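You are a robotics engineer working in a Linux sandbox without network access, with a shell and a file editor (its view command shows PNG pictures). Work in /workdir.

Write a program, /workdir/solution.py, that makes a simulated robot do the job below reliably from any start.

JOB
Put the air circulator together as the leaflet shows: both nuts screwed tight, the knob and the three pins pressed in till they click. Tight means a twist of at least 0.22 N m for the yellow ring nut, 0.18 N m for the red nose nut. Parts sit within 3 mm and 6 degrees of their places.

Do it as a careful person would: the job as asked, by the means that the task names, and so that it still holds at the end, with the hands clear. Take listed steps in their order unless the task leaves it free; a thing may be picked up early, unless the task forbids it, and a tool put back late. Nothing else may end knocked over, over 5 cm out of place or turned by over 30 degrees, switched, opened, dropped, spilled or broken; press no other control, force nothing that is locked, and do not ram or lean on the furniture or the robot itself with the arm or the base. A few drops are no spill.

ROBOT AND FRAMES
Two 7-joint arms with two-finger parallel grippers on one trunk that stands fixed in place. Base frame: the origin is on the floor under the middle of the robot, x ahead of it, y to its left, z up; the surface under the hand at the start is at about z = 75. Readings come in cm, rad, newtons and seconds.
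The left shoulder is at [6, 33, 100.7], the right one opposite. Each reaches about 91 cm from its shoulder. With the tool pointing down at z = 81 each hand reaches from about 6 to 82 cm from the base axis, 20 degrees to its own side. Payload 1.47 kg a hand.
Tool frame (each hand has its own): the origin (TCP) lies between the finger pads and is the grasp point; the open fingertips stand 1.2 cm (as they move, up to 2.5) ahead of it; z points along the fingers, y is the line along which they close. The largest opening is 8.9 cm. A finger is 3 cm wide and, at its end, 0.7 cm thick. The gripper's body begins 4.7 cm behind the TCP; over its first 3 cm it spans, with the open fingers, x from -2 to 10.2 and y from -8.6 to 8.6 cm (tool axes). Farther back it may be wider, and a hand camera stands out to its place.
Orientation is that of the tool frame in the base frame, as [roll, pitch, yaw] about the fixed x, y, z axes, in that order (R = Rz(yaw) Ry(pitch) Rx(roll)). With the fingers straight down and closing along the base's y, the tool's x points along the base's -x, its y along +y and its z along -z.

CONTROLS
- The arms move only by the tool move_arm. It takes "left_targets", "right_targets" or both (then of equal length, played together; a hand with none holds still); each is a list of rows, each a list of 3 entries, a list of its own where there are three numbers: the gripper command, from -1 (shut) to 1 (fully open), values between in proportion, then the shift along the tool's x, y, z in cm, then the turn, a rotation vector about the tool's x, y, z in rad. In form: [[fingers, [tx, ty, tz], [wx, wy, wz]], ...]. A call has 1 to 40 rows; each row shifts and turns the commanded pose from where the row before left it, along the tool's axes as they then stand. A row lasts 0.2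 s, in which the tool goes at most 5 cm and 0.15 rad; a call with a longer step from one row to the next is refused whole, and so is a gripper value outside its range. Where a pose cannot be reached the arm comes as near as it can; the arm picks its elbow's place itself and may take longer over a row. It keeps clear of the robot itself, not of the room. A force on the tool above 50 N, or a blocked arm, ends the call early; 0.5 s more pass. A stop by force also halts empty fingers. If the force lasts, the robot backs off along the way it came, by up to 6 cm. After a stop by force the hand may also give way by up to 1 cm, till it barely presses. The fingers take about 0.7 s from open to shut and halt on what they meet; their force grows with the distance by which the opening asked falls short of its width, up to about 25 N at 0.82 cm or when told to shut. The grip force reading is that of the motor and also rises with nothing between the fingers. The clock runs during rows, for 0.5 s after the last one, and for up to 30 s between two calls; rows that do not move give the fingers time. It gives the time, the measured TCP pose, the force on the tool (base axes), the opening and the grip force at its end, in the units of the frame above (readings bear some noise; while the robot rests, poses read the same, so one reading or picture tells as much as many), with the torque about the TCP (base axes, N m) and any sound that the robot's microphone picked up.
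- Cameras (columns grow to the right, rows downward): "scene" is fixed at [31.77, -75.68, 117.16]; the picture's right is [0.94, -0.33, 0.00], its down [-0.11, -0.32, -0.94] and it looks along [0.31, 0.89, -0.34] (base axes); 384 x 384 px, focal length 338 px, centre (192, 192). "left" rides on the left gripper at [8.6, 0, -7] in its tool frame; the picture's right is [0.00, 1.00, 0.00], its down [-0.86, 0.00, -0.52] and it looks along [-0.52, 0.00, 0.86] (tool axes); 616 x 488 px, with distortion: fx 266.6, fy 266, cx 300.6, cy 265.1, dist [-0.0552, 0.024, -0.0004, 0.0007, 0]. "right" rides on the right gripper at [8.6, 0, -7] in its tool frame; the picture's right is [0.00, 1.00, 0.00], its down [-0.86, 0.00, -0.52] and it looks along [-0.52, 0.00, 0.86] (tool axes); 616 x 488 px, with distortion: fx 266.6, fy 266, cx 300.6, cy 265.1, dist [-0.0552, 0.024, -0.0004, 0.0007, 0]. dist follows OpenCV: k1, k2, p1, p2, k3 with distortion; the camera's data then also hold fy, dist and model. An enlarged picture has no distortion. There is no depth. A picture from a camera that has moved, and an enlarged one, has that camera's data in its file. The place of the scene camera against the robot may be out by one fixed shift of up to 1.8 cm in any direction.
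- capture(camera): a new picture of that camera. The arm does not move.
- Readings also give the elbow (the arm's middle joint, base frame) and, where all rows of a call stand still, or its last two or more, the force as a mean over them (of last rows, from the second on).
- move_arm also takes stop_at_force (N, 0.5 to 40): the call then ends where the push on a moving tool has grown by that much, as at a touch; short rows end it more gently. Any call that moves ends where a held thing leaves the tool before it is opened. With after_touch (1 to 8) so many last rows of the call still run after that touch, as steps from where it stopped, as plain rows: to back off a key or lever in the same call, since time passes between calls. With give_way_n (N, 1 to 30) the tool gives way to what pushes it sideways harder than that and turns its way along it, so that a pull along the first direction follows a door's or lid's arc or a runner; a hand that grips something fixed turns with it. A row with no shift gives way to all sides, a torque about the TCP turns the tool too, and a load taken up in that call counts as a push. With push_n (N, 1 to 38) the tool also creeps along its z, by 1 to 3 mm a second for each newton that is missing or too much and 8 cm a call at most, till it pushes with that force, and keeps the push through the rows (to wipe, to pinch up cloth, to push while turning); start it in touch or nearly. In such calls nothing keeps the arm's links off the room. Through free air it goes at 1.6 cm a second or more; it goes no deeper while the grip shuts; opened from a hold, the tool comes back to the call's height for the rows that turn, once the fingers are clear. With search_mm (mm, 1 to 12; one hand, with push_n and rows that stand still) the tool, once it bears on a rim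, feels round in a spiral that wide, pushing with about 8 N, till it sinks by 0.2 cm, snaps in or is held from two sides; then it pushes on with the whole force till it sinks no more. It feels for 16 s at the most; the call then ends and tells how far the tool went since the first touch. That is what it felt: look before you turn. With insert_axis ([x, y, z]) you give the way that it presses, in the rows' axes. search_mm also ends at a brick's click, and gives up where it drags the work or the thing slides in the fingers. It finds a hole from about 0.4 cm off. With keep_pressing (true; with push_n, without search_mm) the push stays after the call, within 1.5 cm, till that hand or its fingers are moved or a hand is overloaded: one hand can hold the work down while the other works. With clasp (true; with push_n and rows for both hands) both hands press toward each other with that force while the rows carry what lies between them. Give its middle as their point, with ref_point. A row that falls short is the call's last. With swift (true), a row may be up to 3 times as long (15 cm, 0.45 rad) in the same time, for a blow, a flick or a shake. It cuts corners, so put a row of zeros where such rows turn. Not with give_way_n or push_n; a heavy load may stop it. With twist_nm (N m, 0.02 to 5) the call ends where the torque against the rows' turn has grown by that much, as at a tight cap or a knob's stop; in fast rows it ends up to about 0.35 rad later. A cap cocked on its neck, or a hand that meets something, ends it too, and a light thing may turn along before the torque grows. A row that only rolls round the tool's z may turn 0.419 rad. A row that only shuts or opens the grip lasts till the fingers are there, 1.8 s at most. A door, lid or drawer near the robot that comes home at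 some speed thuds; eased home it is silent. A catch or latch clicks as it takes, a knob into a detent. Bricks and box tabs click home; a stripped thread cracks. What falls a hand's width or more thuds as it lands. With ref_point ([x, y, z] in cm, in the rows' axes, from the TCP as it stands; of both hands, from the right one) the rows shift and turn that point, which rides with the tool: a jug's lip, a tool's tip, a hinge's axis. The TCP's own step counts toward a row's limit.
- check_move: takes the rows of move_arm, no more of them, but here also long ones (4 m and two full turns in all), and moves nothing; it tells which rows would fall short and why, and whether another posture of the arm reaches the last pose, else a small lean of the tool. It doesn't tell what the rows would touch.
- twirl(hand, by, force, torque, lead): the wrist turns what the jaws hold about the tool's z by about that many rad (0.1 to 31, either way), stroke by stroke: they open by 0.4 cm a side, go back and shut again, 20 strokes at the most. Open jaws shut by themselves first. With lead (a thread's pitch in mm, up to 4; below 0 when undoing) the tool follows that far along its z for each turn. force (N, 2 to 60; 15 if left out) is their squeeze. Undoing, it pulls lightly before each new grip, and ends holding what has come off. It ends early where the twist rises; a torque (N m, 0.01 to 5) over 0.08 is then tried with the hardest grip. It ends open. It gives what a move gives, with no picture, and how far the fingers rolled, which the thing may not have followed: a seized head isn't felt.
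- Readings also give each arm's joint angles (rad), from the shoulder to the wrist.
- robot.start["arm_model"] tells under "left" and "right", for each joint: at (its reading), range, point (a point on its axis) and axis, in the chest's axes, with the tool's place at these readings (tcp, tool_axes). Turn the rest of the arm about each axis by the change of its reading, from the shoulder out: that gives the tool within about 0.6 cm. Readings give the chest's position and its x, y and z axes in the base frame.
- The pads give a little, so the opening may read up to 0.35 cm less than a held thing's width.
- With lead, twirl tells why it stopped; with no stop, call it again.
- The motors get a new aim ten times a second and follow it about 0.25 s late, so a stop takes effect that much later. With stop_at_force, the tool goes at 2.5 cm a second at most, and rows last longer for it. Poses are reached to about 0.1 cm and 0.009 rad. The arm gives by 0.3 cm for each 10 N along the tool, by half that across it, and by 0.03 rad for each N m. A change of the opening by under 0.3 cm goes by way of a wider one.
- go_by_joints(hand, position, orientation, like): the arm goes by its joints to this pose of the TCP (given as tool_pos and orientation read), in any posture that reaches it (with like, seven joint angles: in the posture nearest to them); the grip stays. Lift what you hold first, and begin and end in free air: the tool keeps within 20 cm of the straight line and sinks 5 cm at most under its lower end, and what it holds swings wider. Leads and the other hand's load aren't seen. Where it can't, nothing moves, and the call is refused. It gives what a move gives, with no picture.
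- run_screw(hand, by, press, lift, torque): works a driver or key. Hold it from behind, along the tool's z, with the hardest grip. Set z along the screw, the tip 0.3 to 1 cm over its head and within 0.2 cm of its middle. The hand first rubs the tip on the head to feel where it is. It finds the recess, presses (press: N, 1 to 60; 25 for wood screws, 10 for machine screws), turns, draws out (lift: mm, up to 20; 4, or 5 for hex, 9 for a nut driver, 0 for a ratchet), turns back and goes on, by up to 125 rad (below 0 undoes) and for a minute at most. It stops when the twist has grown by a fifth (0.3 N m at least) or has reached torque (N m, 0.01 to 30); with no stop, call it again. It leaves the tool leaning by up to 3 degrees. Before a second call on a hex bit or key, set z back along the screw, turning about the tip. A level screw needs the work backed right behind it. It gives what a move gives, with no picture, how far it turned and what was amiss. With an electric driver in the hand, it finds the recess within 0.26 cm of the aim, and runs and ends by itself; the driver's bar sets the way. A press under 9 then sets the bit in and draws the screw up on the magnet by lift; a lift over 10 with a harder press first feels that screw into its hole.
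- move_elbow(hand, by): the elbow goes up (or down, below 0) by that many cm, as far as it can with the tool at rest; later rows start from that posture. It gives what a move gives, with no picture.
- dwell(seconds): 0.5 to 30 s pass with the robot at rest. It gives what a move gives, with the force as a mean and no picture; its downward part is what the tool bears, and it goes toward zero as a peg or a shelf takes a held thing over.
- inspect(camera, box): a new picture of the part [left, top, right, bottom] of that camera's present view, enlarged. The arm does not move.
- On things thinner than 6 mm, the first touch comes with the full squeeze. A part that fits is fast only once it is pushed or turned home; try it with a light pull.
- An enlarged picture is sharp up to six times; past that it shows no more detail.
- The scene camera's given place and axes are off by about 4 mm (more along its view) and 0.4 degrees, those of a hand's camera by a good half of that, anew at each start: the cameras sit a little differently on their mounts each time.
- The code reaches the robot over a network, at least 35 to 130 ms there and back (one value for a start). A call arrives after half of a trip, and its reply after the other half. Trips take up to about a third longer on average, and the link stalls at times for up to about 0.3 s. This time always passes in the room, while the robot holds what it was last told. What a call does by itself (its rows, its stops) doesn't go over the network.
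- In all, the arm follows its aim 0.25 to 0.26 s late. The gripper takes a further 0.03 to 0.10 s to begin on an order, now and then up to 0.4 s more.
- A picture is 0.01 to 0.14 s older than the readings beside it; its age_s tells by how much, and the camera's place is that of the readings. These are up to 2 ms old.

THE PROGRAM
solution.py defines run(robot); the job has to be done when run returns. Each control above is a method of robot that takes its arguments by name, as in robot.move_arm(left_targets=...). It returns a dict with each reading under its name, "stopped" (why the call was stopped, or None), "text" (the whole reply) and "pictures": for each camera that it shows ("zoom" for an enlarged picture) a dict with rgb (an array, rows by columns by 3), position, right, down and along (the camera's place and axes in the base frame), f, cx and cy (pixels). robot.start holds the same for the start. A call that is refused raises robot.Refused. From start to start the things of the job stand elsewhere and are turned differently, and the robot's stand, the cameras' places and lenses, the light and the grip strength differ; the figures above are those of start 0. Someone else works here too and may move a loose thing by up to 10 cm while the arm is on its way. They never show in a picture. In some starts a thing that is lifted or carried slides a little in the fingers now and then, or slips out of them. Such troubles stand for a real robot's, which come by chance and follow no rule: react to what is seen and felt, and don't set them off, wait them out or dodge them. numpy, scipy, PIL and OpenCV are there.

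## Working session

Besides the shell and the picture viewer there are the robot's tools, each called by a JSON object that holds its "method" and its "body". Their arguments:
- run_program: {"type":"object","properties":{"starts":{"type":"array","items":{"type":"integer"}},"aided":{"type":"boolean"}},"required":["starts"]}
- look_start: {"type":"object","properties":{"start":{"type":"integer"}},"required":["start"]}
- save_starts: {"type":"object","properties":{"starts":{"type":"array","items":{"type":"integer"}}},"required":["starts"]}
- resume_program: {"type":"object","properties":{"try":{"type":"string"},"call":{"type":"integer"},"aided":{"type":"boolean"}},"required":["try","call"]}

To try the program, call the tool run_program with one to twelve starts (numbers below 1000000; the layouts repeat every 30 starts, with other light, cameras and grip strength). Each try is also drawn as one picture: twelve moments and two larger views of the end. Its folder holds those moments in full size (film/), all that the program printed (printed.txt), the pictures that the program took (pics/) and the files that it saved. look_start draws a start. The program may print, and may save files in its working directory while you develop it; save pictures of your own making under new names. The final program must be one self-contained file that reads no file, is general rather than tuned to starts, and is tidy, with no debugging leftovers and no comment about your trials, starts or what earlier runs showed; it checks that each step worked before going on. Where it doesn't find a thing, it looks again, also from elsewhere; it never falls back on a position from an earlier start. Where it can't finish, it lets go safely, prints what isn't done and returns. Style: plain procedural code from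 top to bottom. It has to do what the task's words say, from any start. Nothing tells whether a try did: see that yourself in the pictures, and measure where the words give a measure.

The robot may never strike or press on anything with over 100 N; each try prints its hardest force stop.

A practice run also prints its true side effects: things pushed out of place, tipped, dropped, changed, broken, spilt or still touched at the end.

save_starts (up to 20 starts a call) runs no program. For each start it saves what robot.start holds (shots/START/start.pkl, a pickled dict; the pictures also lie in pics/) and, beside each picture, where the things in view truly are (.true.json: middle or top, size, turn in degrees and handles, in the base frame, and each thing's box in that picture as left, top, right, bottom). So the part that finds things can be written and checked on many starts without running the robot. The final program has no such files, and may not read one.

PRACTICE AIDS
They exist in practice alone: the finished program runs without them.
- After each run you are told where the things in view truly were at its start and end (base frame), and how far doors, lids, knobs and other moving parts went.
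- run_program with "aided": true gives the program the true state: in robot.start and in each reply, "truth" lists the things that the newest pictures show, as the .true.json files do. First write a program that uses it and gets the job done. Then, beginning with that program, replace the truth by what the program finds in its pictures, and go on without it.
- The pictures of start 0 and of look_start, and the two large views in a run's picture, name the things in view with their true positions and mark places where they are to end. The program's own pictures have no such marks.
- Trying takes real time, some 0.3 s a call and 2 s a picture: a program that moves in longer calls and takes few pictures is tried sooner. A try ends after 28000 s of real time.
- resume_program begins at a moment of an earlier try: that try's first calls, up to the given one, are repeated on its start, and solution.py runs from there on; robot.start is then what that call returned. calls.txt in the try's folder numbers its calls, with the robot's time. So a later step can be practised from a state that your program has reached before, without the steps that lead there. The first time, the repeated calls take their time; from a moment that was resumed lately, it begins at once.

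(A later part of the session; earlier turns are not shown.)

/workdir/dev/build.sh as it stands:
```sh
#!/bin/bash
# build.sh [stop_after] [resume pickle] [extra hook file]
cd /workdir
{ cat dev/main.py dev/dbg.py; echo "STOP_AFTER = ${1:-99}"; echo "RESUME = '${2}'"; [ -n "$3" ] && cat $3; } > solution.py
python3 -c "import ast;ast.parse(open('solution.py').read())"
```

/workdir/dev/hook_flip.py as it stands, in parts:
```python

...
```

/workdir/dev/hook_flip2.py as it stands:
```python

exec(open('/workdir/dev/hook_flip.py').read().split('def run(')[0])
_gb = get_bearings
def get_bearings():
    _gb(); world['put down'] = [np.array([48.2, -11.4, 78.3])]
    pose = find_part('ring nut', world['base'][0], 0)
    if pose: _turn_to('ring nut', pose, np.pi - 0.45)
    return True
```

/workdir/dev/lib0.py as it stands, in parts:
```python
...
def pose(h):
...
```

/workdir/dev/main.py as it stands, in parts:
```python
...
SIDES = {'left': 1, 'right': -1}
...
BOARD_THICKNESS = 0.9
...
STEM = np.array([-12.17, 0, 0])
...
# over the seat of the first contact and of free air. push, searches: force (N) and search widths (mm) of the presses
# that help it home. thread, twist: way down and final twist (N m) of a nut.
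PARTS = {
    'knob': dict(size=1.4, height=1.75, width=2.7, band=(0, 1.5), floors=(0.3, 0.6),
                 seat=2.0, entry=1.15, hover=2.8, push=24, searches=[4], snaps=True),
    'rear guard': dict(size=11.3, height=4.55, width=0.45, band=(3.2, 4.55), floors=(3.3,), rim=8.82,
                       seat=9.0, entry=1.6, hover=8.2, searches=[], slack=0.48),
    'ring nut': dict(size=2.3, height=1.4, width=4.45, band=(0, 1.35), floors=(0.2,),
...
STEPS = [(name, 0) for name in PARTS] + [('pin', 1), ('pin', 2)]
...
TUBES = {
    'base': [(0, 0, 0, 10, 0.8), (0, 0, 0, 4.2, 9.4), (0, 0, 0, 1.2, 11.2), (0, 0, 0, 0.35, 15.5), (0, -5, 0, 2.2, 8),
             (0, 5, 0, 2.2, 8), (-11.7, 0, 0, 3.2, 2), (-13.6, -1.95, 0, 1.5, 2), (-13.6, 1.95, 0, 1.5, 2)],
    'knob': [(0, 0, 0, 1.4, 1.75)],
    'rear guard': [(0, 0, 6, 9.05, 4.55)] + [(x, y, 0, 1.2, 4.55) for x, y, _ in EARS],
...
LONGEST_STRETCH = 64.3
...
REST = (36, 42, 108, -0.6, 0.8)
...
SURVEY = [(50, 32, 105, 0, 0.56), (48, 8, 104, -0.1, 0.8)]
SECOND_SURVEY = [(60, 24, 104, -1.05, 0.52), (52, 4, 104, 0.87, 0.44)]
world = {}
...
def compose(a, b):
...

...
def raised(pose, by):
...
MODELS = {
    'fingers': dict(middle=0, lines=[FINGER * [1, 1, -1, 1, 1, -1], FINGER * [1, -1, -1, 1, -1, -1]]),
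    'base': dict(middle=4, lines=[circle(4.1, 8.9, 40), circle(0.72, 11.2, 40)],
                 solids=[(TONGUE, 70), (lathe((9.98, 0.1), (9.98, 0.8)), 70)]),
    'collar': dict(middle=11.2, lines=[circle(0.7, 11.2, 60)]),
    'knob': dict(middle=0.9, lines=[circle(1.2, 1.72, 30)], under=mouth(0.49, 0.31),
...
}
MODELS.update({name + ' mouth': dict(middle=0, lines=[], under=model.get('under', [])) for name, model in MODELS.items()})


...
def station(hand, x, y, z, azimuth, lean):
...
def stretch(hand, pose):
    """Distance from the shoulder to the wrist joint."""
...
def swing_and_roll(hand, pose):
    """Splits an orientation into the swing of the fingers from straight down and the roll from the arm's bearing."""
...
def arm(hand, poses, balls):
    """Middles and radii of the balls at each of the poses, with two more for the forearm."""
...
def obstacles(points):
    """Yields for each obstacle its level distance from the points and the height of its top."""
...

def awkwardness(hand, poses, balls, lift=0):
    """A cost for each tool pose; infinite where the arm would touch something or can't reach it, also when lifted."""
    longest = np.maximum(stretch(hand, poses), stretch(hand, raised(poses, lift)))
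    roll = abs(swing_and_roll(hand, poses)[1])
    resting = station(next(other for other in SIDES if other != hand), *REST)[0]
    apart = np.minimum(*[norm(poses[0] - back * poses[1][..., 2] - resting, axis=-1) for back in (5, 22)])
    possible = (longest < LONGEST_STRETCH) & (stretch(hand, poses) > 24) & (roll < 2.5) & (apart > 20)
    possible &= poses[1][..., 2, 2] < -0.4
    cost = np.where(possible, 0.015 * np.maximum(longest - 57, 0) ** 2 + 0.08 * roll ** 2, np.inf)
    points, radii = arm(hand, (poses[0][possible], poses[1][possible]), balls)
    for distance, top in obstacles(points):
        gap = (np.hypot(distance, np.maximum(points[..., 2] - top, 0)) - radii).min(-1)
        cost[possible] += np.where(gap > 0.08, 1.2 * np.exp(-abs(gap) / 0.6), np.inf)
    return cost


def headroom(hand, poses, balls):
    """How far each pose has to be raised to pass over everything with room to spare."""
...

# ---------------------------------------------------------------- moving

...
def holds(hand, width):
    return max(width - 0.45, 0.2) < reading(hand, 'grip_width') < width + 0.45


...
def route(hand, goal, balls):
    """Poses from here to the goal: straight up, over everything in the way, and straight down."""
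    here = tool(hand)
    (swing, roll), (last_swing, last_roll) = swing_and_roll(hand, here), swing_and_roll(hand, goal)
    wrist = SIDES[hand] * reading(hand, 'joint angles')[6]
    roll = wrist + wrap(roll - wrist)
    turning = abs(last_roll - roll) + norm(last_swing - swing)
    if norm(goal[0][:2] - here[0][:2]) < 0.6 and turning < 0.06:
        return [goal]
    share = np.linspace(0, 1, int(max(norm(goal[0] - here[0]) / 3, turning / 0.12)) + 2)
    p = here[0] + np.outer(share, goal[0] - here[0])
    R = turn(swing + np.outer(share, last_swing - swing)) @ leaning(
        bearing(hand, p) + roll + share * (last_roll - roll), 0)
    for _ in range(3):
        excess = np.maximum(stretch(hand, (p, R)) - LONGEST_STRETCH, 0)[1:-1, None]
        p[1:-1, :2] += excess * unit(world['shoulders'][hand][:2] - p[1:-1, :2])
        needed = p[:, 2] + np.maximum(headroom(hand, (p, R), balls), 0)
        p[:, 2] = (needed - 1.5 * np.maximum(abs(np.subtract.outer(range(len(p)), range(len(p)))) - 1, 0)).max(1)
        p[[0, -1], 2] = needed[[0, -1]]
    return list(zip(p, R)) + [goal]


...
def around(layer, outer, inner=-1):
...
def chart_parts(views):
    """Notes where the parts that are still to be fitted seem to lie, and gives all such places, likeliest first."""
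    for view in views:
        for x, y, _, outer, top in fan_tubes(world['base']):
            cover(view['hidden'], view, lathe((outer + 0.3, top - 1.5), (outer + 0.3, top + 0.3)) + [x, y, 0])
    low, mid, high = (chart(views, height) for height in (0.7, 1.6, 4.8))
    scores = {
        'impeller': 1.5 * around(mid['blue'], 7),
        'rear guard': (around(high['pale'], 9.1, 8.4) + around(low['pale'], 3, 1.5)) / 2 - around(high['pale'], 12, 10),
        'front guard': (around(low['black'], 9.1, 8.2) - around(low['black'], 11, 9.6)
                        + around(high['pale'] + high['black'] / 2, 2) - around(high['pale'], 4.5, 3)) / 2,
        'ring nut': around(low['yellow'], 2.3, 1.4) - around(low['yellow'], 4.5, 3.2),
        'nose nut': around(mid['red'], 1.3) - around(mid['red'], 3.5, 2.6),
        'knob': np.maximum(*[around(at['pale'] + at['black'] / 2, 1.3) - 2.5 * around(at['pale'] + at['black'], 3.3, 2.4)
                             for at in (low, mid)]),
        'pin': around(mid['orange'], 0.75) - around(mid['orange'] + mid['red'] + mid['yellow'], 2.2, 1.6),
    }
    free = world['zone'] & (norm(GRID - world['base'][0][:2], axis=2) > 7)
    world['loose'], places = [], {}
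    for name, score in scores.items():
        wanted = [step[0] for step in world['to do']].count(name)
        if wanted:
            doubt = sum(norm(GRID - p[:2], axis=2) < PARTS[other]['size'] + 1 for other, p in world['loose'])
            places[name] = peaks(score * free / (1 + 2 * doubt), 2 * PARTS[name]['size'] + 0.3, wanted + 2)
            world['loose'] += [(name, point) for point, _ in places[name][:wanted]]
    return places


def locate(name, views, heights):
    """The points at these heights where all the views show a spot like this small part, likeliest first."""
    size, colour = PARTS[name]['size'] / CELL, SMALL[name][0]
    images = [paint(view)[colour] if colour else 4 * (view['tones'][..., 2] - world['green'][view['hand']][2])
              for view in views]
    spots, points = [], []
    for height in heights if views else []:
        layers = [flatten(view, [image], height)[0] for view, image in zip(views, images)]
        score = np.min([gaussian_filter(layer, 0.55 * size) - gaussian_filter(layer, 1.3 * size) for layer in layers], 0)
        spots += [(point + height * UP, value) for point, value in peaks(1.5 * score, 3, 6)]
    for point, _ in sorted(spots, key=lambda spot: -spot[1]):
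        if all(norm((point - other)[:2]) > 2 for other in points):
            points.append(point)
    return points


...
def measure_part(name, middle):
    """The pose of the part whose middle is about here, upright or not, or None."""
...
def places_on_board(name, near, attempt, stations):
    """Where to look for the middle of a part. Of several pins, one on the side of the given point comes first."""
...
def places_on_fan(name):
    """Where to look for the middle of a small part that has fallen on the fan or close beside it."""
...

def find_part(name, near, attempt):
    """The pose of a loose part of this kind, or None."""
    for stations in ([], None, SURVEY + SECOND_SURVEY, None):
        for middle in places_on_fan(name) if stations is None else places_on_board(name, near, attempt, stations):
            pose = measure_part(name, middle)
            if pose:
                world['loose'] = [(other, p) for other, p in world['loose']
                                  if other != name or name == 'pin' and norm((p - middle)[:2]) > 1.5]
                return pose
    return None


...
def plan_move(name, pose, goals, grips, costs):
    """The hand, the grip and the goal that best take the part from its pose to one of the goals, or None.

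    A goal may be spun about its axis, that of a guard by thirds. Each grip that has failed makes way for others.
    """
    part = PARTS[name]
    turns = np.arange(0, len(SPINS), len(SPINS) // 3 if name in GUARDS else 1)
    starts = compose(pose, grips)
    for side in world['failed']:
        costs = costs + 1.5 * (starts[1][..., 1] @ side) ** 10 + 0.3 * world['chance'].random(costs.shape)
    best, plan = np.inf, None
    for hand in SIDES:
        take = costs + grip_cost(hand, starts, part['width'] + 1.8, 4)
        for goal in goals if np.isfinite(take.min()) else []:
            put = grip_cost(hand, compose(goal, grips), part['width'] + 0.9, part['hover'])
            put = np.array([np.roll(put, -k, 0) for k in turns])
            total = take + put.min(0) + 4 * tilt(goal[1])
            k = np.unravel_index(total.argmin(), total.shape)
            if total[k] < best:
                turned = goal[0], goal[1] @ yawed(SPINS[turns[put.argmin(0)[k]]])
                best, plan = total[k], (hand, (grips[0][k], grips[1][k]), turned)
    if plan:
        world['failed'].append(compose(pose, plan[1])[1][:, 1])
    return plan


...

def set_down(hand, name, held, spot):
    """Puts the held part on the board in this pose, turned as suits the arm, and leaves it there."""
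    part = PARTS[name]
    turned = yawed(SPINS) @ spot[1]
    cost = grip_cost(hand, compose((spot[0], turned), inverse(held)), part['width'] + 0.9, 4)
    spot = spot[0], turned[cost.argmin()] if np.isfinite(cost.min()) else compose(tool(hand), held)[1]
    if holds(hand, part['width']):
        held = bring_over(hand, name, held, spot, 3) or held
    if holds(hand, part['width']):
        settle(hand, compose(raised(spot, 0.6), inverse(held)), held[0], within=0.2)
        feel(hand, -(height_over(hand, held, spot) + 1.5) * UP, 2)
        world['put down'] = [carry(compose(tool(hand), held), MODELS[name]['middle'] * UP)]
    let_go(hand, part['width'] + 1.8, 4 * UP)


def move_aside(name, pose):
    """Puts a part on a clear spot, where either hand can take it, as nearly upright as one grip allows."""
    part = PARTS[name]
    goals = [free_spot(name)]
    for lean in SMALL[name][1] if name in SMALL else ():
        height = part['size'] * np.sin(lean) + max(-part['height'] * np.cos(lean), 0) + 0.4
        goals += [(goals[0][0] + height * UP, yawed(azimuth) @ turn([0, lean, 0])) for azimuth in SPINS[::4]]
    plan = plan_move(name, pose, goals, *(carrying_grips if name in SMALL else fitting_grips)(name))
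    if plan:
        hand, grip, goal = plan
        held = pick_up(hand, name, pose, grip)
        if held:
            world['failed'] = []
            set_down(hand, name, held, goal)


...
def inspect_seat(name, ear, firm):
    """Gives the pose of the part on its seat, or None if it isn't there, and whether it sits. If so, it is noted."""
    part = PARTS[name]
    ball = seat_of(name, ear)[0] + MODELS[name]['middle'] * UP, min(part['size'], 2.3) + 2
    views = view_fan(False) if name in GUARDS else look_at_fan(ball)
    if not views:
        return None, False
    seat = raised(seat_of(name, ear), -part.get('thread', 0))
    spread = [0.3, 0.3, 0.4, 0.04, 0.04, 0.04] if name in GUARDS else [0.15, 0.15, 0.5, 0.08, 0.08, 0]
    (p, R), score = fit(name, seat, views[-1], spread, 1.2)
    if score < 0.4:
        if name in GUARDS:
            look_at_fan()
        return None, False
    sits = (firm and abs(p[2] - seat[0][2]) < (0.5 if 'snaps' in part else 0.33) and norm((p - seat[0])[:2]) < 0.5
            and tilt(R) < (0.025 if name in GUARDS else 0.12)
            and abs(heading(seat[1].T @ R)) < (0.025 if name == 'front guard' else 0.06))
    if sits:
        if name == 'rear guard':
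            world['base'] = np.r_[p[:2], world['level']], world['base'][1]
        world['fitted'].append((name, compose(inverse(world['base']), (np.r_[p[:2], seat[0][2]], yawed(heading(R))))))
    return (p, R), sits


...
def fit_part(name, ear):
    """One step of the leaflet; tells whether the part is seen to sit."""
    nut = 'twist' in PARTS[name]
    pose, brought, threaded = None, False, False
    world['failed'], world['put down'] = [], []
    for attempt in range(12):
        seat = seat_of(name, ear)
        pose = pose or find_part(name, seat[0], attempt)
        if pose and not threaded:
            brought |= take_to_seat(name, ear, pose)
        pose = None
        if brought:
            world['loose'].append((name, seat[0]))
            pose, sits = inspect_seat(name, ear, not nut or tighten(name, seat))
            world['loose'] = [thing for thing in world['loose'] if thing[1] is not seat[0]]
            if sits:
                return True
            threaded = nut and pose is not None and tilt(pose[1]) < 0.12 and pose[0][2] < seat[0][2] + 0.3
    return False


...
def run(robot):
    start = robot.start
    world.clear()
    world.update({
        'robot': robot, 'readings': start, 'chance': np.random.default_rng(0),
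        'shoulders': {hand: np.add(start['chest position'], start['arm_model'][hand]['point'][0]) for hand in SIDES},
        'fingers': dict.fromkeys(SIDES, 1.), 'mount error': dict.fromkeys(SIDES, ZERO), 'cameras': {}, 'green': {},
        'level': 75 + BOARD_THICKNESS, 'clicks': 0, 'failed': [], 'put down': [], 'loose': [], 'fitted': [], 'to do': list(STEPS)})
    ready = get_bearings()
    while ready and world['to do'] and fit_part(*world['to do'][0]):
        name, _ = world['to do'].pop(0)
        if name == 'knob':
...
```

View /tmp/a.png

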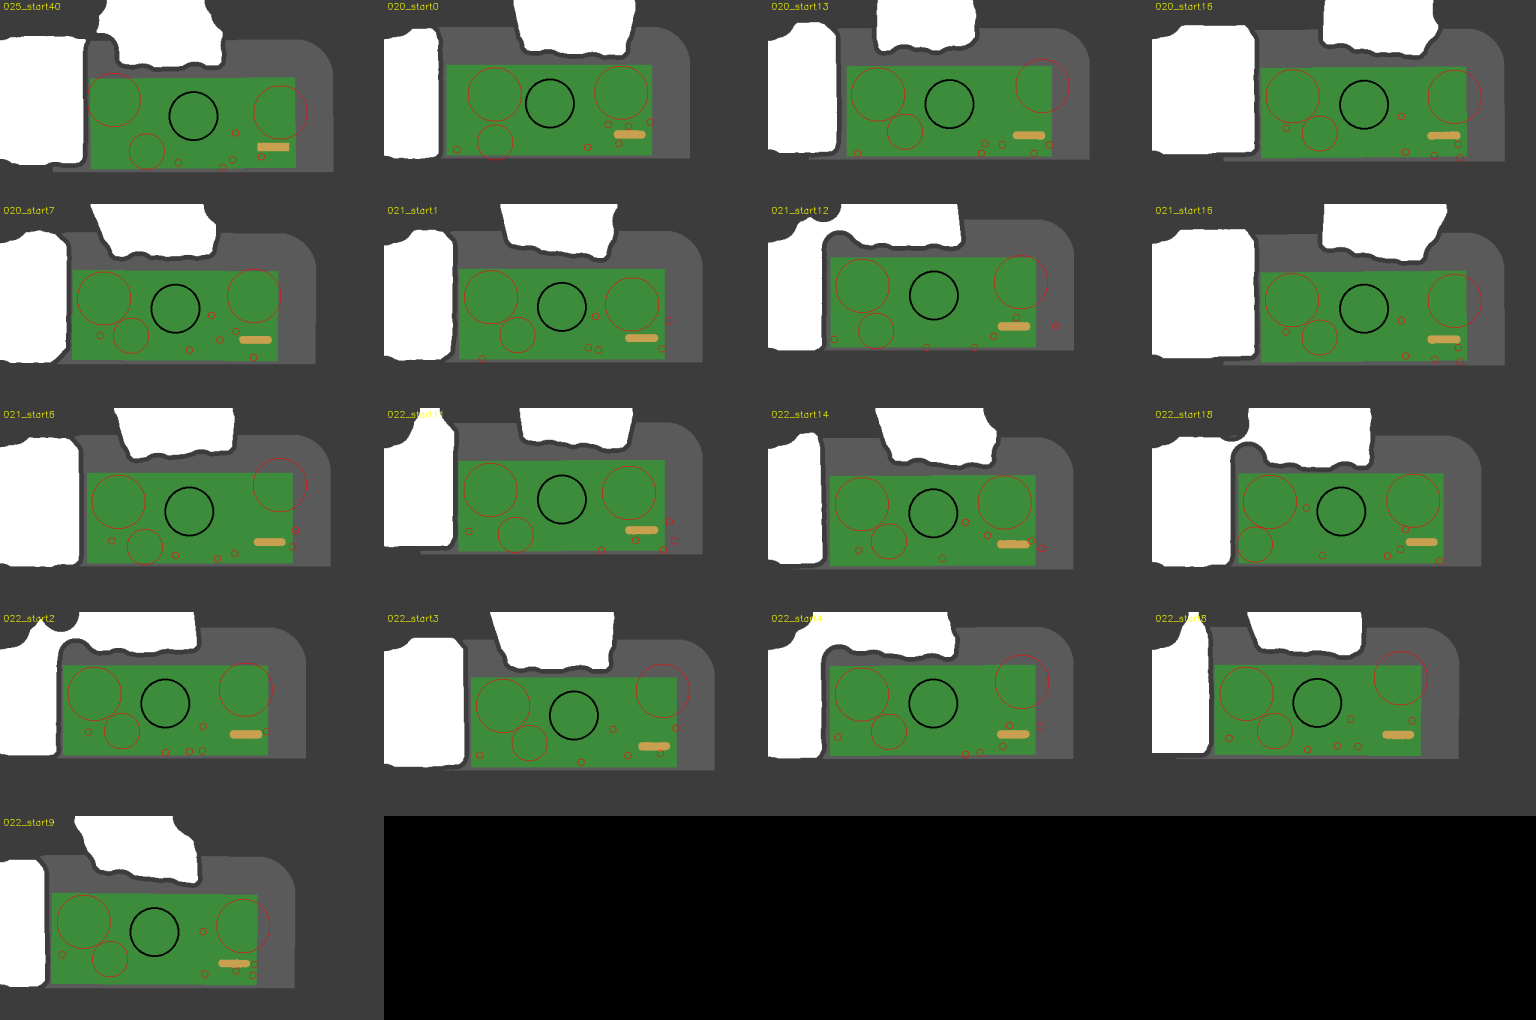

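```bash
cd /workdir && cp dev/main.py dev/main_025.py && python3 - <<'E'
s=open('dev/main.py').read()
def rep(a,b,n=1):
    global s
    assert s.count(a)==n,(a,s.count(a))
    s=s.replace(a,b)
rep("max(width - 0.45, 0.2)","max(width - 0.45, 0.08)")
old=s[s.index("def awkwardness("):s.index("# ---------------------------------------------------------------- moving")]
new='''def clearance(hand, poses, balls):
    """For each tool pose, a cost for what the arm comes near, and how far it has to rise to pass over everything."""
    points, radii = arm(hand, poses, balls)
    bottoms = points[..., 2] - radii
    cost, rise = 0, np.maximum(world['level'] + 6.5 - bottoms, 0).max(-1)
    for distance, top in obstacles(points):
        gap = (np.hypot(distance, np.maximum(points[..., 2] - top, 0)) - radii).min(-1)
        cost += np.where(gap > 0.08, 1.2 * np.exp(-abs(gap) / 0.6), np.inf)
        rise = np.maximum(rise, np.where(distance < radii + 2, top + 2 - bottoms, 0).max(-1))
    return cost, rise


def awkwardness(hand, poses, balls, lift=0):
    """A cost for each tool pose; infinite where the arm would touch something or can't reach it, also when lifted."""
    longest = np.maximum(stretch(hand, poses), stretch(hand, raised(poses, lift)))
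    roll = abs(swing_and_roll(hand, poses)[1])
    resting = station(next(other for other in SIDES if other != hand), *REST)[0]
    apart = np.minimum(*[norm(poses[0] - back * poses[1][..., 2] - resting, axis=-1) for back in (5, 22)])
    possible = (longest < LONGEST_STRETCH) & (stretch(hand, poses) > 24) & (roll < 2.5) & (apart > 20)
    possible &= poses[1][..., 2, 2] < -0.4
    cost = np.where(possible, 0.015 * np.maximum(longest - 57, 0) ** 2 + 0.08 * roll ** 2, np.inf)
    poses = poses[0][possible], poses[1][possible]
    nearness, rise = clearance(hand, poses, balls)
    cost[possible] += nearness + 2 * np.maximum(stretch(hand, raised(poses, rise[:, None])) - LONGEST_STRETCH, 0)
    return cost


'''
s=s.replace(old,new)
rep("needed = p[:, 2] + np.maximum(headroom(hand, (p, R), balls), 0)","needed = p[:, 2] + clearance(hand, (p, R), balls)[1]")
rep("""    A goal may be spun about its axis, that of a guard by thirds. Each grip that has failed makes way for others.
""","""    A goal may be spun about its axis, that of a guard by thirds. Grips already tried at this place make way for others.
""")
rep("""    for side in world['failed']:
        costs = costs + 1.5 * (starts[1][..., 1] @ side) ** 10 + 0.3 * world['chance'].random(costs.shape)
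""","""    for place, side in world['tried']:
        if norm(place - pose[0]) < 2:
            costs = costs + 1.5 * (starts[1][..., 1] @ side) ** 10 + 0.3 * world['chance'].random(costs.shape)
""")
rep("world['failed'].append(compose(pose, plan[1])[1][:, 1])","world['tried'].append((pose[0], compose(pose, plan[1])[1][:, 1]))")
rep("""            world['failed'] = []
            set_down""","""            set_down""")
rep("world['failed'], world['put down'] = [], []","world['tried'], world['put down'] = [], []")
rep("""        'level': 75 + BOARD_THICKNESS, 'clicks': 0, 'failed': [], 'put down': [], 'loose': [], 'fitted': [], 'to do': list(STEPS)})""",
"""        'level': 75 + BOARD_THICKNESS, 'clicks': 0, 'tried': [], 'put down': [], 'loose': [], 'fitted': [],
        'to do': list(STEPS)})""")
rep("""    'base': [(0, 0, 0, 10, 0.8), (0, 0, 0, 4.2, 9.4), (0, 0, 0, 1.2, 11.2), (0, 0, 0, 0.35, 15.5), (0, -5, 0, 2.2, 8),
             (0, 5, 0, 2.2, 8), (-11.7, 0, 0, 3.2, 2), (-13.6, -1.95, 0, 1.5, 2), (-13.6, 1.95, 0, 1.5, 2)],
""","""    'base': [(0, 0, 0, r, z) for r, z in ((10, 0.8), (8.3, 1.6), (4.2, 9.4), (1.2, 11.2), (0.35, 15.5))]
            + [(0, -5, 0, 2.2, 8), (0, 5, 0, 2.2, 8), (-11.7, 0, 0, 3.2, 2), (-13.6, -1.95, 0, 1.5, 2),
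               (-13.6, 1.95, 0, 1.5, 2), (STEM[0], 0, 0, 0.3, 3.15)],
""")
rep("""# that help it home. thread, twist: way down and final twist (N m) of a nut.
""","""# that help it home. slack: how high over the seat it may seem to stop. thread, twist: way down and final twist (N m)
# of a nut.
""")
rep("""MODELS.update({name + ' mouth': dict(middle=0, lines=[], under=model.get('under', [])) for name, model in MODELS.items()})
""","""MODELS.update({name + ' mouth': dict(middle=0, lines=[], under=MODELS[name].get('under', [])) for name in PARTS})
""")
open('dev/main.py','w').write(s)
E
awk 'length>120{print FILENAME": "FNR": "length}' dev/main.py; grep -n "headroom\|'failed'" dev/*.py | grep -v "main_0"; cat dev/sm; cat dev/lg; dev/lg 022_start4 | grep -n "inspect_seat ring" | cut -c1-200
```

```text
dev/main.py: 762: 121
dev/main.py: 785: 121
dev/hook_flip.py:3:    part = PARTS[name]; world['failed'] = []
#!/bin/bash
# sm run: only what is unusual
W=260 /workdir/dev/lg $1 | python3 -c "
import sys,re
for l in sys.stdin:
    l=re.sub(r'moved \[[^]]*\] |J[-0-9.,]+ | yaw -?[0-9]+ tilt',' ',l.rstrip()); keep=False
    m=re.search(r'fit#.* score ([0-9.]+)',l)
    if m:
        e=re.search(r'err \[([^]]*)\]',l); e=[abs(float(x)) for x in e[1].split()] if e else [0]
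        keep=float(m[1])<.5 or max(e)>.27
    elif re.search(r'=====.*(FAILED| x[0-9])|SHORT|heard: (pop|thud|cra)|< (insert|tighten) False|< pick_up None|set_down|move_aside|NONE|False\)|twirl.*(hard|nothing)|force|blocked|left the tool|gave up|plan.*[LR][-+][1-9]|stop=(5|9|12).*STOP|sear=',l): keep=True
    if keep: print(re.sub(' +',' ',l).replace('it sank and bears again, or is held from two sides','SANK')[:${W:-200}])
"
#!/bin/bash
# lg run [all]: the log without the plain moves
f=/workdir/runs/$1/log.txt
if [ -z "$2" ]; then grep -v -E "^ *[0-9]+ +[0-9.]+ +(move_|go_by).*J[-0-9.,]+ *$" $f | grep -v -E "[<>] (look_at_fan|find_part)|> (inspect_seat|pick_up|insert)" | sed -E 's/ +/ /g; s/\[ /[/g; s/ \]/]/g' | cut -c1-${W:-210}
else awk -v a=$2 -v b=${3:-99999} '$1>=a && $1<=b' $f | sed -E 's/ +/ /g; s/\[ /[/g; s/ \]/]/g' | cut -c1-${W:-230}; fi
80: 185 585.3 fit#30 inspect_seat ring nut score 0.63 [69.95 11.2 84.83] moved [0.13 0.04 -0.37] tilt 1.6 yaw 1.0 | err [0.03 0. -0.37] yaw 40 tilt 0
87: 197 619.7 fit#33 inspect_seat ring nut score 0.63 [69.92 11.16 84.77] moved [0.11 -0. -0.43] tilt 0.9 yaw 1.0 | err [0.01 -0.03 -0.43] yaw 43 tilt 0
94: 210 657.1 fit#36 inspect_seat ring nut score 0.62 [69.87 11.18 84.89] moved [0.01 -0. -0.31] tilt 0.6 yaw 1.0 | err [-0.02 -0.02 -0.31] yaw 39 tilt 0
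```

```bash
cd /workdir && python3 - <<'E'
s=open('dev/main.py').read()
def rep(a,b,n=1):
    global s
    assert s.count(a)==n,(a,s.count(a))
    s=s.replace(a,b)
rep("""    sits = (firm and abs(p[2] - seat[0][2]) < (0.5 if 'snaps' in part else 0.33) and norm((p - seat[0])[:2]) < 0.5
""","""    sits = (firm and -0.6 < p[2] - seat[0][2] < (0.5 if 'snaps' in part else 0.33) and norm((p - seat[0])[:2]) < 0.5
""")
rep('''    for stations in ([], None, SURVEY + SECOND_SURVEY, None):
        for middle in places_on_fan(name) if stations is None else places_on_board(name, near, attempt, stations):
            pose = measure_part(name, middle)
            if pose:
                world['loose'] = [(other, p) for other, p in world['loose']
                                  if other != name or name == 'pin' and norm((p - middle)[:2]) > 1.5]
                return pose
    return None
''','''    for middle in places_to_look(name, near, attempt):
        pose = measure_part(name, middle)
        if pose:
            world['loose'] = [(other, p) for other, p in world['loose']
                              if other != name or name == 'pin' and norm((p - middle)[:2]) > 1.5]
            return pose
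    return None
''')
rep('''def find_part(name, near, attempt):
''','''def places_to_look(name, near, attempt):
    """Yields the places seen from where the hands rest, and only if those don't do, the ones seen from more sides."""
    for stations in ([], SURVEY + SECOND_SURVEY):
        yield from places_on_board(name, near, attempt, stations)
        yield from places_on_fan(name)


def find_part(name, near, attempt):
''')
rep("""        'knob': np.maximum(*[around(at['pale'] + at['black'] / 2, 1.3) - 2.5 * around(at['pale'] + at['black'], 3.3, 2.4)
                             for at in (low, mid)]),
""","""        'knob': np.max([around(at['pale'] + at['black'] / 2, 1.3) - 2.5 * around(at['pale'] + at['black'], 3.3, 2.4)
                        for at in (low, mid)], 0),
""")
rep("""        score = np.min([gaussian_filter(layer, 0.55 * size) - gaussian_filter(layer, 1.3 * size) for layer in layers], 0)
""","""        score = np.min([gaussian_filter(flat, 0.55 * size) - gaussian_filter(flat, 1.3 * size) for flat in layers], 0)
""")
open('dev/main.py','w').write(s)
E
awk 'length>120{print FILENAME": "FNR": "length}' dev/main.py; sed -i "s/world\['failed'\] = \[\]/world['tried'] = []/" dev/hook_flip.py dev/hook_flip2.py; dev/build.sh; cat dev/hook_flip.py
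```

```text
def _turn_to(name, pose, lean):
    part = PARTS[name]; world['tried'] = []
    spot = free_spot(name)[0] + (part['size'] * np.sin(lean) + max(-part['height'] * np.cos(lean), 0) + 0.4) * UP
    goals = [(spot, yawed(a) @ turn([0, lean, 0])) for a in SPINS[::4]]
    plan = plan_move(name, pose, goals, *carrying_grips(name))
    if not plan: return None
    hand, grip, goal = plan
    held = pick_up(hand, name, pose, grip)
    if held: set_down(hand, name, held, goal)
    return goal[0]
def run(robot, _run=run):
    global STOP_AFTER
    STOP_AFTER = 0
    _run(robot)
    for name in ('nose nut', 'ring nut', 'knob'):
        for lean in (np.pi / 2, np.pi - 0.45):
            pose = find_part(name, world['base'][0], 0)
            if pose: _turn_to(name, pose, lean)
        pose = find_part(name, world['base'][0], 0)
    pose = find_part('pin', world['base'][0], 0)
    if pose: _turn_to('pin', pose, 1.1)
    park(*SIDES); chart_parts(survey([]))
    pickle.dump({k: v for k, v in world.items() if k not in ('robot','readings')}, open('world_%d.pkl' % _D['calls'], 'wb'))
    print('calls', _D['calls'])
```

{"method": "run_program", "body": {"starts": [5,10,15,17,19,9,14], "aided": true}}

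```text
start 5: the program ran to its end; ended at 1015 s after 333 calls; force stops 0; side effects: none; picture: runs/026_start5/film.png
truly, at the start (base frame, cm): air circulator base middle [69.6, 11.0, 83.6], turned -90.0 degrees; white rear guard middle [77.5, 41.0, 78.2], turned -90.0 degrees; blue impeller middle [56.5, 32.8, 77.4], turned 68.0 degrees; black front guard middle [78.5, -29.0, 78.6], turned -45.0 degrees; grey speed knob middle [51.6, -14.9, 76.8], turned -132.0 degrees; yellow ring nut middle [57.7, 47.4, 76.6], turned 32.0 degrees; red nose nut middle [63.3, -10.1, 76.9], turned 44.0 degrees; orange push pin middle [51.7, -31.1, 77.2], turned 129.0 degrees; orange push pin middle [57.8, -31.4, 77.2], turned 64.0 degrees; orange push pin middle [49.2, -22.3, 77.2], turned -119.0 degrees; green work board middle [69.0, 11.0, 76.0], turned -90.0 degrees
truly, at the end (base frame, cm): air circulator base middle [67.7, 11.0, 83.6], turned -90.0 degrees; white rear guard middle [71.1, 11.0, 87.2], turned -90.0 degrees; blue impeller middle [69.9, 11.2, 88.6], turned 53.0 degrees; black front guard middle [69.5, 11.9, 91.8], turned 30.0 degrees; grey speed knob middle [57.9, 10.9, 78.8], turned -131.0 degrees; yellow ring nut middle [70.1, 11.0, 85.9], turned -46.0 degrees; red nose nut middle [70.1, 11.0, 91.1], turned 44.0 degrees; orange push pin middle [65.1, 2.3, 90.0], turned 50.0 degrees; orange push pin middle [65.0, 19.7, 90.0], turned -135.0 degrees; base tier left door middle [63.6, 58.7, 87.1], turned to 0.0 degrees (shut 0.0, open 150.0); base tier front snap bead middle [74.5, 58.9, 96.7], slid to 0.0 (shut 0.0, open 0.4); base tier left side panel middle [51.0, 78.8, 87.2], turned to 90.0 degrees (shut 0.0, open 90.0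)
truly, parts that move: base tier left door turns from 0 (shut) to 150 (open) degrees: 0 at the start, 0 to 0 on the way, 0 at the end; base tier front snap bead slides from 0 (shut) to 4 (open) mm: 0 at the start, 0 to 0 on the way, 0 at the end; base tier left side panel turns from 0 (shut) to 90 (open) degrees: 90 at the start, 90 to 90 on the way, 90 at the end; base tier door frame turns from 0 (shut) to 90 (open) degrees: 90 at the start, 90 to 90 on the way, 90 at the end; base tier right door turns from 0 (shut) to 150 (open) degrees: 0 at the start, 0 to 0 on the way, 0 at the end
The air circulator is assembled.

start 10: the program ran to its end; ended at 2533 s after 1177 calls; force stops 0; side effects: none; picture: runs/026_start10/film.png
truly, at the start (base frame, cm): air circulator base middle [59.2, -0.5, 83.6], turned -90.0 degrees; white rear guard middle [68.0, 32.7, 78.2], turned 84.0 degrees; blue impeller middle [46.9, 19.1, 77.4], turned -171.0 degrees; black front guard middle [63.5, -38.0, 78.6], turned -164.0 degrees; grey speed knob middle [45.2, -37.6, 76.8], turned 12.0 degrees; yellow ring nut middle [47.1, 38.4, 76.6], turned -175.0 degrees; red nose nut middle [40.4, -38.2, 76.9], turned -105.0 degrees; orange push pin middle [43.6, -16.8, 77.2], turned 85.0 degrees; orange push pin middle [44.8, -28.6, 77.2], turned -23.0 degrees; orange push pin middle [40.3, -12.8, 77.2], turned 76.0 degrees; green work board middle [58.6, -0.5, 76.0], turned -90.0 degrees
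truly, at the end (base frame, cm): air circulator base middle [59.2, -0.5, 83.6], turned -90.0 degrees; white rear guard middle [61.7, 0.5, 87.2], turned 2.0 degrees; blue impeller middle [61.6, -0.8, 88.6], turned 172.0 degrees; black front guard middle [62.8, -0.3, 92.5], turned -88.0 degrees; grey speed knob middle [49.4, -0.6, 78.8], turned 57.0 degrees; yellow ring nut middle [61.6, -0.5, 85.9], turned -94.0 degrees; red nose nut middle [61.6, -0.5, 91.1], turned -66.0 degrees; orange push pin middle [53.9, -8.0, 76.7], turned 53.0 degrees; orange push pin middle [44.8, -28.6, 77.2], turned -23.0 degrees; orange push pin middle [56.5, 8.0, 89.6], turned -165.0 degrees; base tier left snap bead middle [43.0, 66.9, 96.7], slid to 0.0 (shut 0.0, open 0.4); base tier left door middle [55.7, 46.9, 87.1], turned to 0.0 degrees (shut 0.0, open 150.0); base tier front snap bead middle [66.6, 47.2, 96.7], slid to 0.0 (shut 0.0, open 0.4); base tier left side panel middle [42.9, 66.9, 87.2], turned to 90.0 degrees (shut 0.0, open 90.0); base tier door frame middle [66.6, 47.0, 84.6], turned to 90.0 degrees (shut 0.0, open 90.0)
truly, parts that move: base tier left door turns from 0 (shut) to 150 (open) degrees: 0 at the start, 0 to 0 on the way, 0 at the end; base tier left side panel turns from 0 (shut) to 90 (open) degrees: 90 at the start, 90 to 90 on the way, 90 at the end; base tier door frame turns from 0 (shut) to 90 (open) degrees: 90 at the start, 90 to 90 on the way, 90 at the end; base tier right door turns from 0 (shut) to 150 (open) degrees: 0 at the start, 0 to 0 on the way, 0 at the end; base tier front snap bead slides from 0 (shut) to 4 (open) mm: 0 at the start, 0 to 0 on the way, 0 at the end; base tier left snap bead slides from 0 (shut) to 4 (open) mm: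 0 at the start, 0 to 0 on the way, 0 at the end
===== ring  ok L+0 x2
===== pin FAILED L+46 x12
Not fitted: pin, pin, pin

start 15: the program ran to its end; ended at 1013 s after 337 calls; force stops 0; side effects: none; picture: runs/026_start15/film.png
truly, at the start (base frame, cm): air circulator base middle [64.6, 6.0, 83.6], turned -90.0 degrees; white rear guard middle [72.5, 36.0, 78.2], turned -90.0 degrees; blue impeller middle [52.2, 29.9, 77.4], turned -98.0 degrees; black front guard middle [75.3, -31.3, 78.6], turned -102.0 degrees; grey speed knob middle [47.4, -2.6, 76.8], turned 109.0 degrees; yellow ring nut middle [46.1, 43.9, 76.6], turned -83.0 degrees; red nose nut middle [47.7, -13.9, 76.9], turned -34.0 degrees; orange push pin middle [49.4, 4.0, 77.2], turned 93.0 degrees; orange push pin middle [46.3, -25.3, 77.2], turned -84.0 degrees; orange push pin middle [50.3, -28.3, 77.2], turned 131.0 degrees; green work board middle [64.0, 6.0, 76.0], turned -90.0 degrees; base tier left door middle [63.3, 52.8, 87.1], turned to 0.0 degrees (shut 0.0, open 150.0)
truly, at the end (base frame, cm): air circulator base middle [64.6, 6.0, 83.6], turned -90.0 degrees; white rear guard middle [68.0, 6.0, 87.2], turned -90.0 degrees; blue impeller middle [67.3, 5.8, 88.6], turned -131.0 degrees; black front guard middle [68.1, 6.0, 91.8], turned -90.0 degrees; grey speed knob middle [54.8, 6.0, 78.8], turned 109.0 degrees; yellow ring nut middle [67.0, 6.0, 85.9], turned 145.0 degrees; red nose nut middle [67.0, 6.0, 91.1], turned -35.0 degrees; orange push pin middle [62.0, 14.7, 90.0], turned 2.0 degrees; orange push pin middle [62.0, -2.8, 90.0], turned -168.0 degrees; base tier left door middle [63.3, 52.8, 87.1], turned to 0.0 degrees (shut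 0.0, open 150.0); base tier left side panel middle [50.7, 72.9, 87.2], turned to 90.0 degrees (shut 0.0, open 90.0); base tier front snap bead middle [74.2, 53.1, 96.7], slid to 0.0 (shut 0.0, open 0.4)
truly, parts that move: base tier left door turns from 0 (shut) to 150 (open) degrees: 0 at the start, 0 to 0 on the way, 0 at the end; base tier left side panel turns from 0 (shut) to 90 (open) degrees: 90 at the start, 90 to 90 on the way, 90 at the end; base tier front snap bead slides from 0 (shut) to 4 (open) mm: 0 at the start, 0 to 0 on the way, 0 at the end; base tier door frame turns from 0 (shut) to 90 (open) degrees: 90 at the start, 90 to 90 on the way, 90 at the end; base tier right door turns from 0 (shut) to 150 (open) degrees: 0 at the start, 0 to 0 on the way, 0 at the end; base tier left snap bead slides from 0 (shut) to 4 (open) mm: 0 at the start, 0 to 0 on the way, 0 at the end
===== ring  ok L+22 x2
The air circulator is assembled.

start 17: the program ran to its end; ended at 944 s after 321 calls; force stops 0; side effects: none; picture: runs/026_start17/film.png
truly, at the start (base frame, cm): air circulator base middle [64.6, 11.0, 83.6], turned -90.0 degrees; white rear guard middle [72.5, 41.0, 78.2], turned -90.0 degrees; blue impeller middle [55.8, 30.0, 77.4], turned -90.0 degrees; black front guard middle [72.7, -14.7, 78.6], turned 175.0 degrees; grey speed knob middle [51.0, -4.0, 76.8], turned 166.0 degrees; yellow ring nut middle [46.8, 48.6, 76.6], turned 135.0 degrees; red nose nut middle [50.0, -17.9, 76.9], turned 148.0 degrees; orange push pin middle [46.5, 11.6, 77.2], turned 139.0 degrees; orange push pin middle [46.0, -4.7, 77.2], turned -21.0 degrees; orange push pin middle [52.9, -32.8, 77.2], turned -7.0 degrees
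truly, at the end (base frame, cm): air circulator base middle [64.6, 11.0, 83.6], turned -90.0 degrees; white rear guard middle [68.1, 11.0, 87.2], turned -90.0 degrees; blue impeller middle [67.4, 10.9, 88.6], turned -113.0 degrees; black front guard middle [66.6, 10.1, 91.8], turned 150.0 degrees; grey speed knob middle [54.8, 11.0, 78.8], turned 135.0 degrees; yellow ring nut middle [67.0, 11.0, 85.9], turned 137.0 degrees; red nose nut middle [67.0, 11.0, 91.1], turned 121.0 degrees; orange push pin middle [62.0, 19.7, 90.0], turned 128.0 degrees; orange push pin middle [77.2, 11.0, 90.0], turned 26.0 degrees; orange push pin middle [62.1, 2.2, 90.0], turned 52.0 degrees; base tier left door middle [58.6, 58.7, 87.1], turned to 0.0 degrees (shut 0.0, open 150.0); base tier front snap bead middle [69.5, 58.9, 96.7], slid to 0.0 (shut 0.0, open 0.4); base tier left side panel middle [46.0, 78.8, 87.2], turned to 90.0 degrees (shut 0.0, open 90.0); base tier door frame middle [69.5, 58.7, 84.6], turned to 90.0 degrees (shut 0.0, open 90.0)
truly, parts that move: base tier left door turns from 0 (shut) to 150 (open) degrees: 0 at the start, 0 to 0 on the way, 0 at the end; base tier front snap bead slides from 0 (shut) to 4 (open) mm: 0 at the start, 0 to 0 on the way, 0 at the end; base tier left side panel turns from 0 (shut) to 90 (open) degrees: 90 at the start, 90 to 90 on the way, 90 at the end; base tier door frame turns from 0 (shut) to 90 (open) degrees: 90 at the start, 90 to 90 on the way, 90 at the end; base tier right door turns from 0 (shut) to 150 (open) degrees: 0 at the start, 0 to 0 on the way, 0 at the end
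===== front ok L+22 x2
The air circulator is assembled.

start 19: the program ran to its end; ended at 978 s after 333 calls; force stops 0; side effects: none; picture: runs/026_start19/film.png
truly, at the start (base frame, cm): air circulator base middle [59.6, 1.0, 83.6], turned -90.0 degrees; white rear guard middle [67.5, 31.0, 78.2], turned -90.0 degrees; blue impeller middle [50.8, 20.0, 77.4], turned -90.0 degrees; black front guard middle [74.7, -31.7, 78.6], turned 179.0 degrees; grey speed knob middle [43.8, -36.5, 76.8], turned 170.0 degrees; yellow ring nut middle [41.0, 41.4, 76.6], turned -10.0 degrees; red nose nut middle [41.5, -8.8, 76.9], turned 81.0 degrees; orange push pin middle [48.4, -21.7, 77.2], turned 133.0 degrees; orange push pin middle [44.9, -25.2, 77.2], turned 31.0 degrees; orange push pin middle [53.9, -26.1, 77.2], turned -5.0 degrees; green work board middle [59.0, 1.0, 76.0], turned -90.0 degrees; base tier left door middle [53.9, 48.8, 87.1], turned to 0.0 degrees (shut 0.0, open 150.0); base tier front snap bead middle [64.8, 48.7, 96.7], slid to 0.0 (shut 0.0, open 0.4)
truly, at the end (base frame, cm): air circulator base middle [59.6, 1.0, 83.6], turned -90.0 degrees; white rear guard middle [61.6, 0.1, 87.2], turned 150.0 degrees; blue impeller middle [62.2, 0.8, 88.6], turned -141.0 degrees; black front guard middle [61.6, 0.1, 91.8], turned 150.0 degrees; grey speed knob middle [49.8, 1.0, 78.8], turned -145.0 degrees; yellow ring nut middle [62.0, 1.0, 85.9], turned 8.0 degrees; red nose nut middle [62.0, 1.0, 91.1], turned 78.0 degrees; orange push pin middle [57.0, 9.8, 90.0], turned -138.0 degrees; orange push pin middle [72.2, 1.0, 90.0], turned 60.0 degrees; orange push pin middle [57.0, -7.7, 90.0], turned 41.0 degrees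; base tier left door middle [53.9, 48.8, 87.1], turned to 0.0 degrees (shut 0.0, open 150.0); base tier left snap bead middle [42.1, 69.3, 96.7], slid to 0.0 (shut 0.0, open 0.4); base tier front snap bead middle [64.8, 48.7, 96.7], slid to 0.0 (shut 0.0, open 0.4); base tier left side panel middle [41.9, 69.3, 87.2], turned to 90.0 degrees (shut 0.0, open 90.0); base tier door frame middle [64.8, 48.5, 84.6], turned to 90.0 degrees (shut 0.0, open 90.0)
truly, parts that move: base tier left door turns from 0 (shut) to 150 (open) degrees: 0 at the start, 0 to 0 on the way, 0 at the end; base tier front snap bead slides from 0 (shut) to 4 (open) mm: 0 at the start, 0 to 0 on the way, 0 at the end; base tier left side panel turns from 0 (shut) to 90 (open) degrees: 90 at the start, 90 to 90 on the way, 90 at the end; base tier door frame turns from 0 (shut) to 90 (open) degrees: 90 at the start, 90 to 90 on the way, 90 at the end; base tier right door turns from 0 (shut) to 150 (open) degrees: 0 at the start, 0 to 0 on the way, 0 at the end; base tier left snap bead slides from 0 (shut) to 4 (open) mm: 0 at the start, 0 to 0 on the way, 0 at the end
===== impel ok L+0 x2
REFUSED go_by_joints refused: it found no way there; nothing moved
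The air circulator is assembled.

start 9: the program ran to its end; ended at 1233 s after 464 calls; force stops 0; side effects: none; picture: runs/026_start9/film.png
truly, at the start (base frame, cm): air circulator base middle [59.3, 15.7, 83.6], turned -90.0 degrees; white rear guard middle [67.4, 45.7, 78.2], turned -90.0 degrees; blue impeller middle [50.7, 34.8, 77.4], turned -90.0 degrees; black front guard middle [63.3, -21.2, 78.6], turned 88.0 degrees; grey speed knob middle [44.3, -5.3, 76.8], turned 99.0 degrees; yellow ring nut middle [52.2, 54.1, 76.6], turned 61.0 degrees; red nose nut middle [48.3, -26.2, 76.9], turned 123.0 degrees; orange push pin middle [44.0, -25.1, 77.2], turned -72.0 degrees; orange push pin middle [45.5, -18.2, 77.2], turned 83.0 degrees; orange push pin middle [61.9, -4.4, 77.2], turned 64.0 degrees; green work board middle [58.7, 15.7, 76.0], turned -90.0 degrees
truly, at the end (base frame, cm): air circulator base middle [59.3, 15.7, 83.6], turned -90.0 degrees; white rear guard middle [61.2, 14.8, 87.2], turned 150.0 degrees; blue impeller middle [62.1, 15.6, 88.6], turned -106.0 degrees; black front guard middle [61.2, 14.8, 91.8], turned 151.0 degrees; grey speed knob middle [49.5, 15.8, 78.8], turned 99.0 degrees; yellow ring nut middle [61.7, 15.7, 85.9], turned 71.0 degrees; red nose nut middle [61.7, 15.7, 91.1], turned 118.0 degrees; orange push pin middle [56.7, 6.9, 90.1], turned -31.0 degrees; orange push pin middle [56.6, 24.4, 90.0], turned 84.0 degrees; orange push pin middle [71.8, 15.7, 90.0], turned 94.0 degrees; base tier left door middle [53.8, 62.8, 87.1], turned to 0.0 degrees (shut 0.0, open 150.0); base tier front snap bead middle [64.7, 63.2, 96.7], slid to 0.0 (shut 0.0, open 0.4); base tier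 door frame middle [64.7, 63.0, 84.6], turned to 90.0 degrees (shut 0.0, open 90.0)
truly, parts that move: base tier left door turns from 0 (shut) to 150 (open) degrees: 0 at the start, 0 to 0 on the way, 0 at the end; base tier door frame turns from 0 (shut) to 90 (open) degrees: 90 at the start, 90 to 90 on the way, 90 at the end; base tier right door turns from 0 (shut) to 150 (open) degrees: 0 at the start, 0 to 0 on the way, 0 at the end; base tier front snap bead slides from 0 (shut) to 4 (open) mm: 0 at the start, 0 to 0 on the way, 0 at the end; base tier left side panel turns from 0 (shut) to 90 (open) degrees: 90 at the start, 90 to 90 on the way, 90 at the end
===== nose  ok L+0 x3
REFUSED go_by_joints refused: it found no way there; nothing moved
===== pin ok L-45 x7
The air circulator is assembled.

start 14: the program ran to its end; ended at 85 s after 41 calls; force stops 0; side effects: none; picture: runs/026_start14/film.png
truly, at the start (base frame, cm): air circulator base middle [63.6, 11.0, 83.6], turned -90.0 degrees; white rear guard middle [71.4, 41.0, 78.2], turned -90.0 degrees; blue impeller middle [54.8, 29.9, 77.4], turned -90.0 degrees; black front guard middle [71.7, -19.0, 78.6], turned -90.0 degrees; grey speed knob middle [51.5, -34.8, 75.9], turned -171.0 degrees; yellow ring nut middle [50.6, 41.9, 76.6], turned 140.0 degrees; red nose nut middle [57.1, -11.7, 76.9], turned 23.0 degrees; orange push pin middle [54.5, -29.7, 77.2], turned 143.0 degrees; orange push pin middle [47.6, 7.1, 77.2], turned 13.0 degrees; orange push pin middle [62.4, -2.6, 77.2], turned -79.0 degrees; green work board middle [63.0, 11.0, 76.0], turned -90.0 degrees
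truly, at the end (base frame, cm): air circulator base middle [63.6, 11.0, 83.6], turned -90.0 degrees; white rear guard middle [71.4, 41.0, 78.2], turned -90.0 degrees; blue impeller middle [54.8, 29.9, 77.4], turned -90.0 degrees; black front guard middle [71.7, -19.0, 78.6], turned -90.0 degrees; grey speed knob middle [51.5, -34.8, 75.9], turned -171.0 degrees; yellow ring nut middle [50.6, 41.9, 76.6], turned 140.0 degrees; red nose nut middle [57.1, -11.7, 76.9], turned 23.0 degrees; orange push pin middle [54.5, -29.7, 77.2], turned 143.0 degrees; orange push pin middle [47.6, 7.1, 77.2], turned 13.0 degrees; orange push pin middle [62.4, -2.6, 77.2], turned -79.0 degrees; base tier left door middle [59.6, 58.8, 87.1], turned to 0.0 degrees (shut 0.0, open 150.0); base tier front snap bead middle [70.5, 59.2, 96.7], slid to 0.0 (shut 0.0, open 0.4); base tier left side panel middle [46.9, 78.8, 87.2], turned to 90.0 degrees (shut 0.0, open 90.0); base tier door frame middle [70.5, 59.0, 84.6], turned to 90.0 degrees (shut 0.0, open 90.0)
truly, parts that move: base tier left door turns from 0 (shut) to 150 (open) degrees: 0 at the start, 0 to 0 on the way, 0 at the end; base tier front snap bead slides from 0 (shut) to 4 (open) mm: 0 at the start, 0 to 0 on the way, 0 at the end; base tier left side panel turns from 0 (shut) to 90 (open) degrees: 90 at the start, 90 to 90 on the way, 90 at the end; base tier door frame turns from 0 (shut) to 90 (open) degrees: 90 at the start, 90 to 90 on the way, 90 at the end; base tier right door turns from 0 (shut) to 150 (open) degrees: 0 at the start, 0 to 0 on the way, 0 at the end
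Not fitted: knob, rear guard, ring nut, impeller, nose nut, front guard, pin, pin, pin
```

```bash
cd /workdir; dev/lg 026_start14 | cut -c1-200
```

```text
 14 18.7 fingers [-0.02 0.06 -0.26] 0.51
 14 18.7 fingers [-0.1 -0.2 -0.3] 0.84
 14 18.7 chart imp:54/30=1.10 rea:70/41=0.84 fro:71/-19=0.84,85/17=0.22,49/56=0.18 rin:51/42=0.92 nos:57/-11=0.99 kno:51/-35=0.90,54/14=0.22 pin:55/-30=0.80,47/7=0.80,63/-2=0.77,55/-32=0.19
 18 33.0 fit#1 track_fan base score 0.40 [66.28 11.19 76.01] moved [0.07 0.03 0.11] tilt 0.0 yaw 0.9 | err [0.28 0.19 0.11] yaw 0 tilt 0
 22 42.8 fit#2 track_fan base score 0.41 [66.18 11.22 76.] moved [-0.04 0.06 0.1] tilt 0.0 yaw 1.0 | err [0.18 0.22 0.1] yaw 0 tilt 0
 40 80.2 fit#3 track_fan base score 0.42 [65.94 11.31 76.46] moved [-0.27 0.11 0.56] tilt 0.0 yaw 0.2 | err [-0.06 0.31 0.56] yaw 0 tilt 0
```

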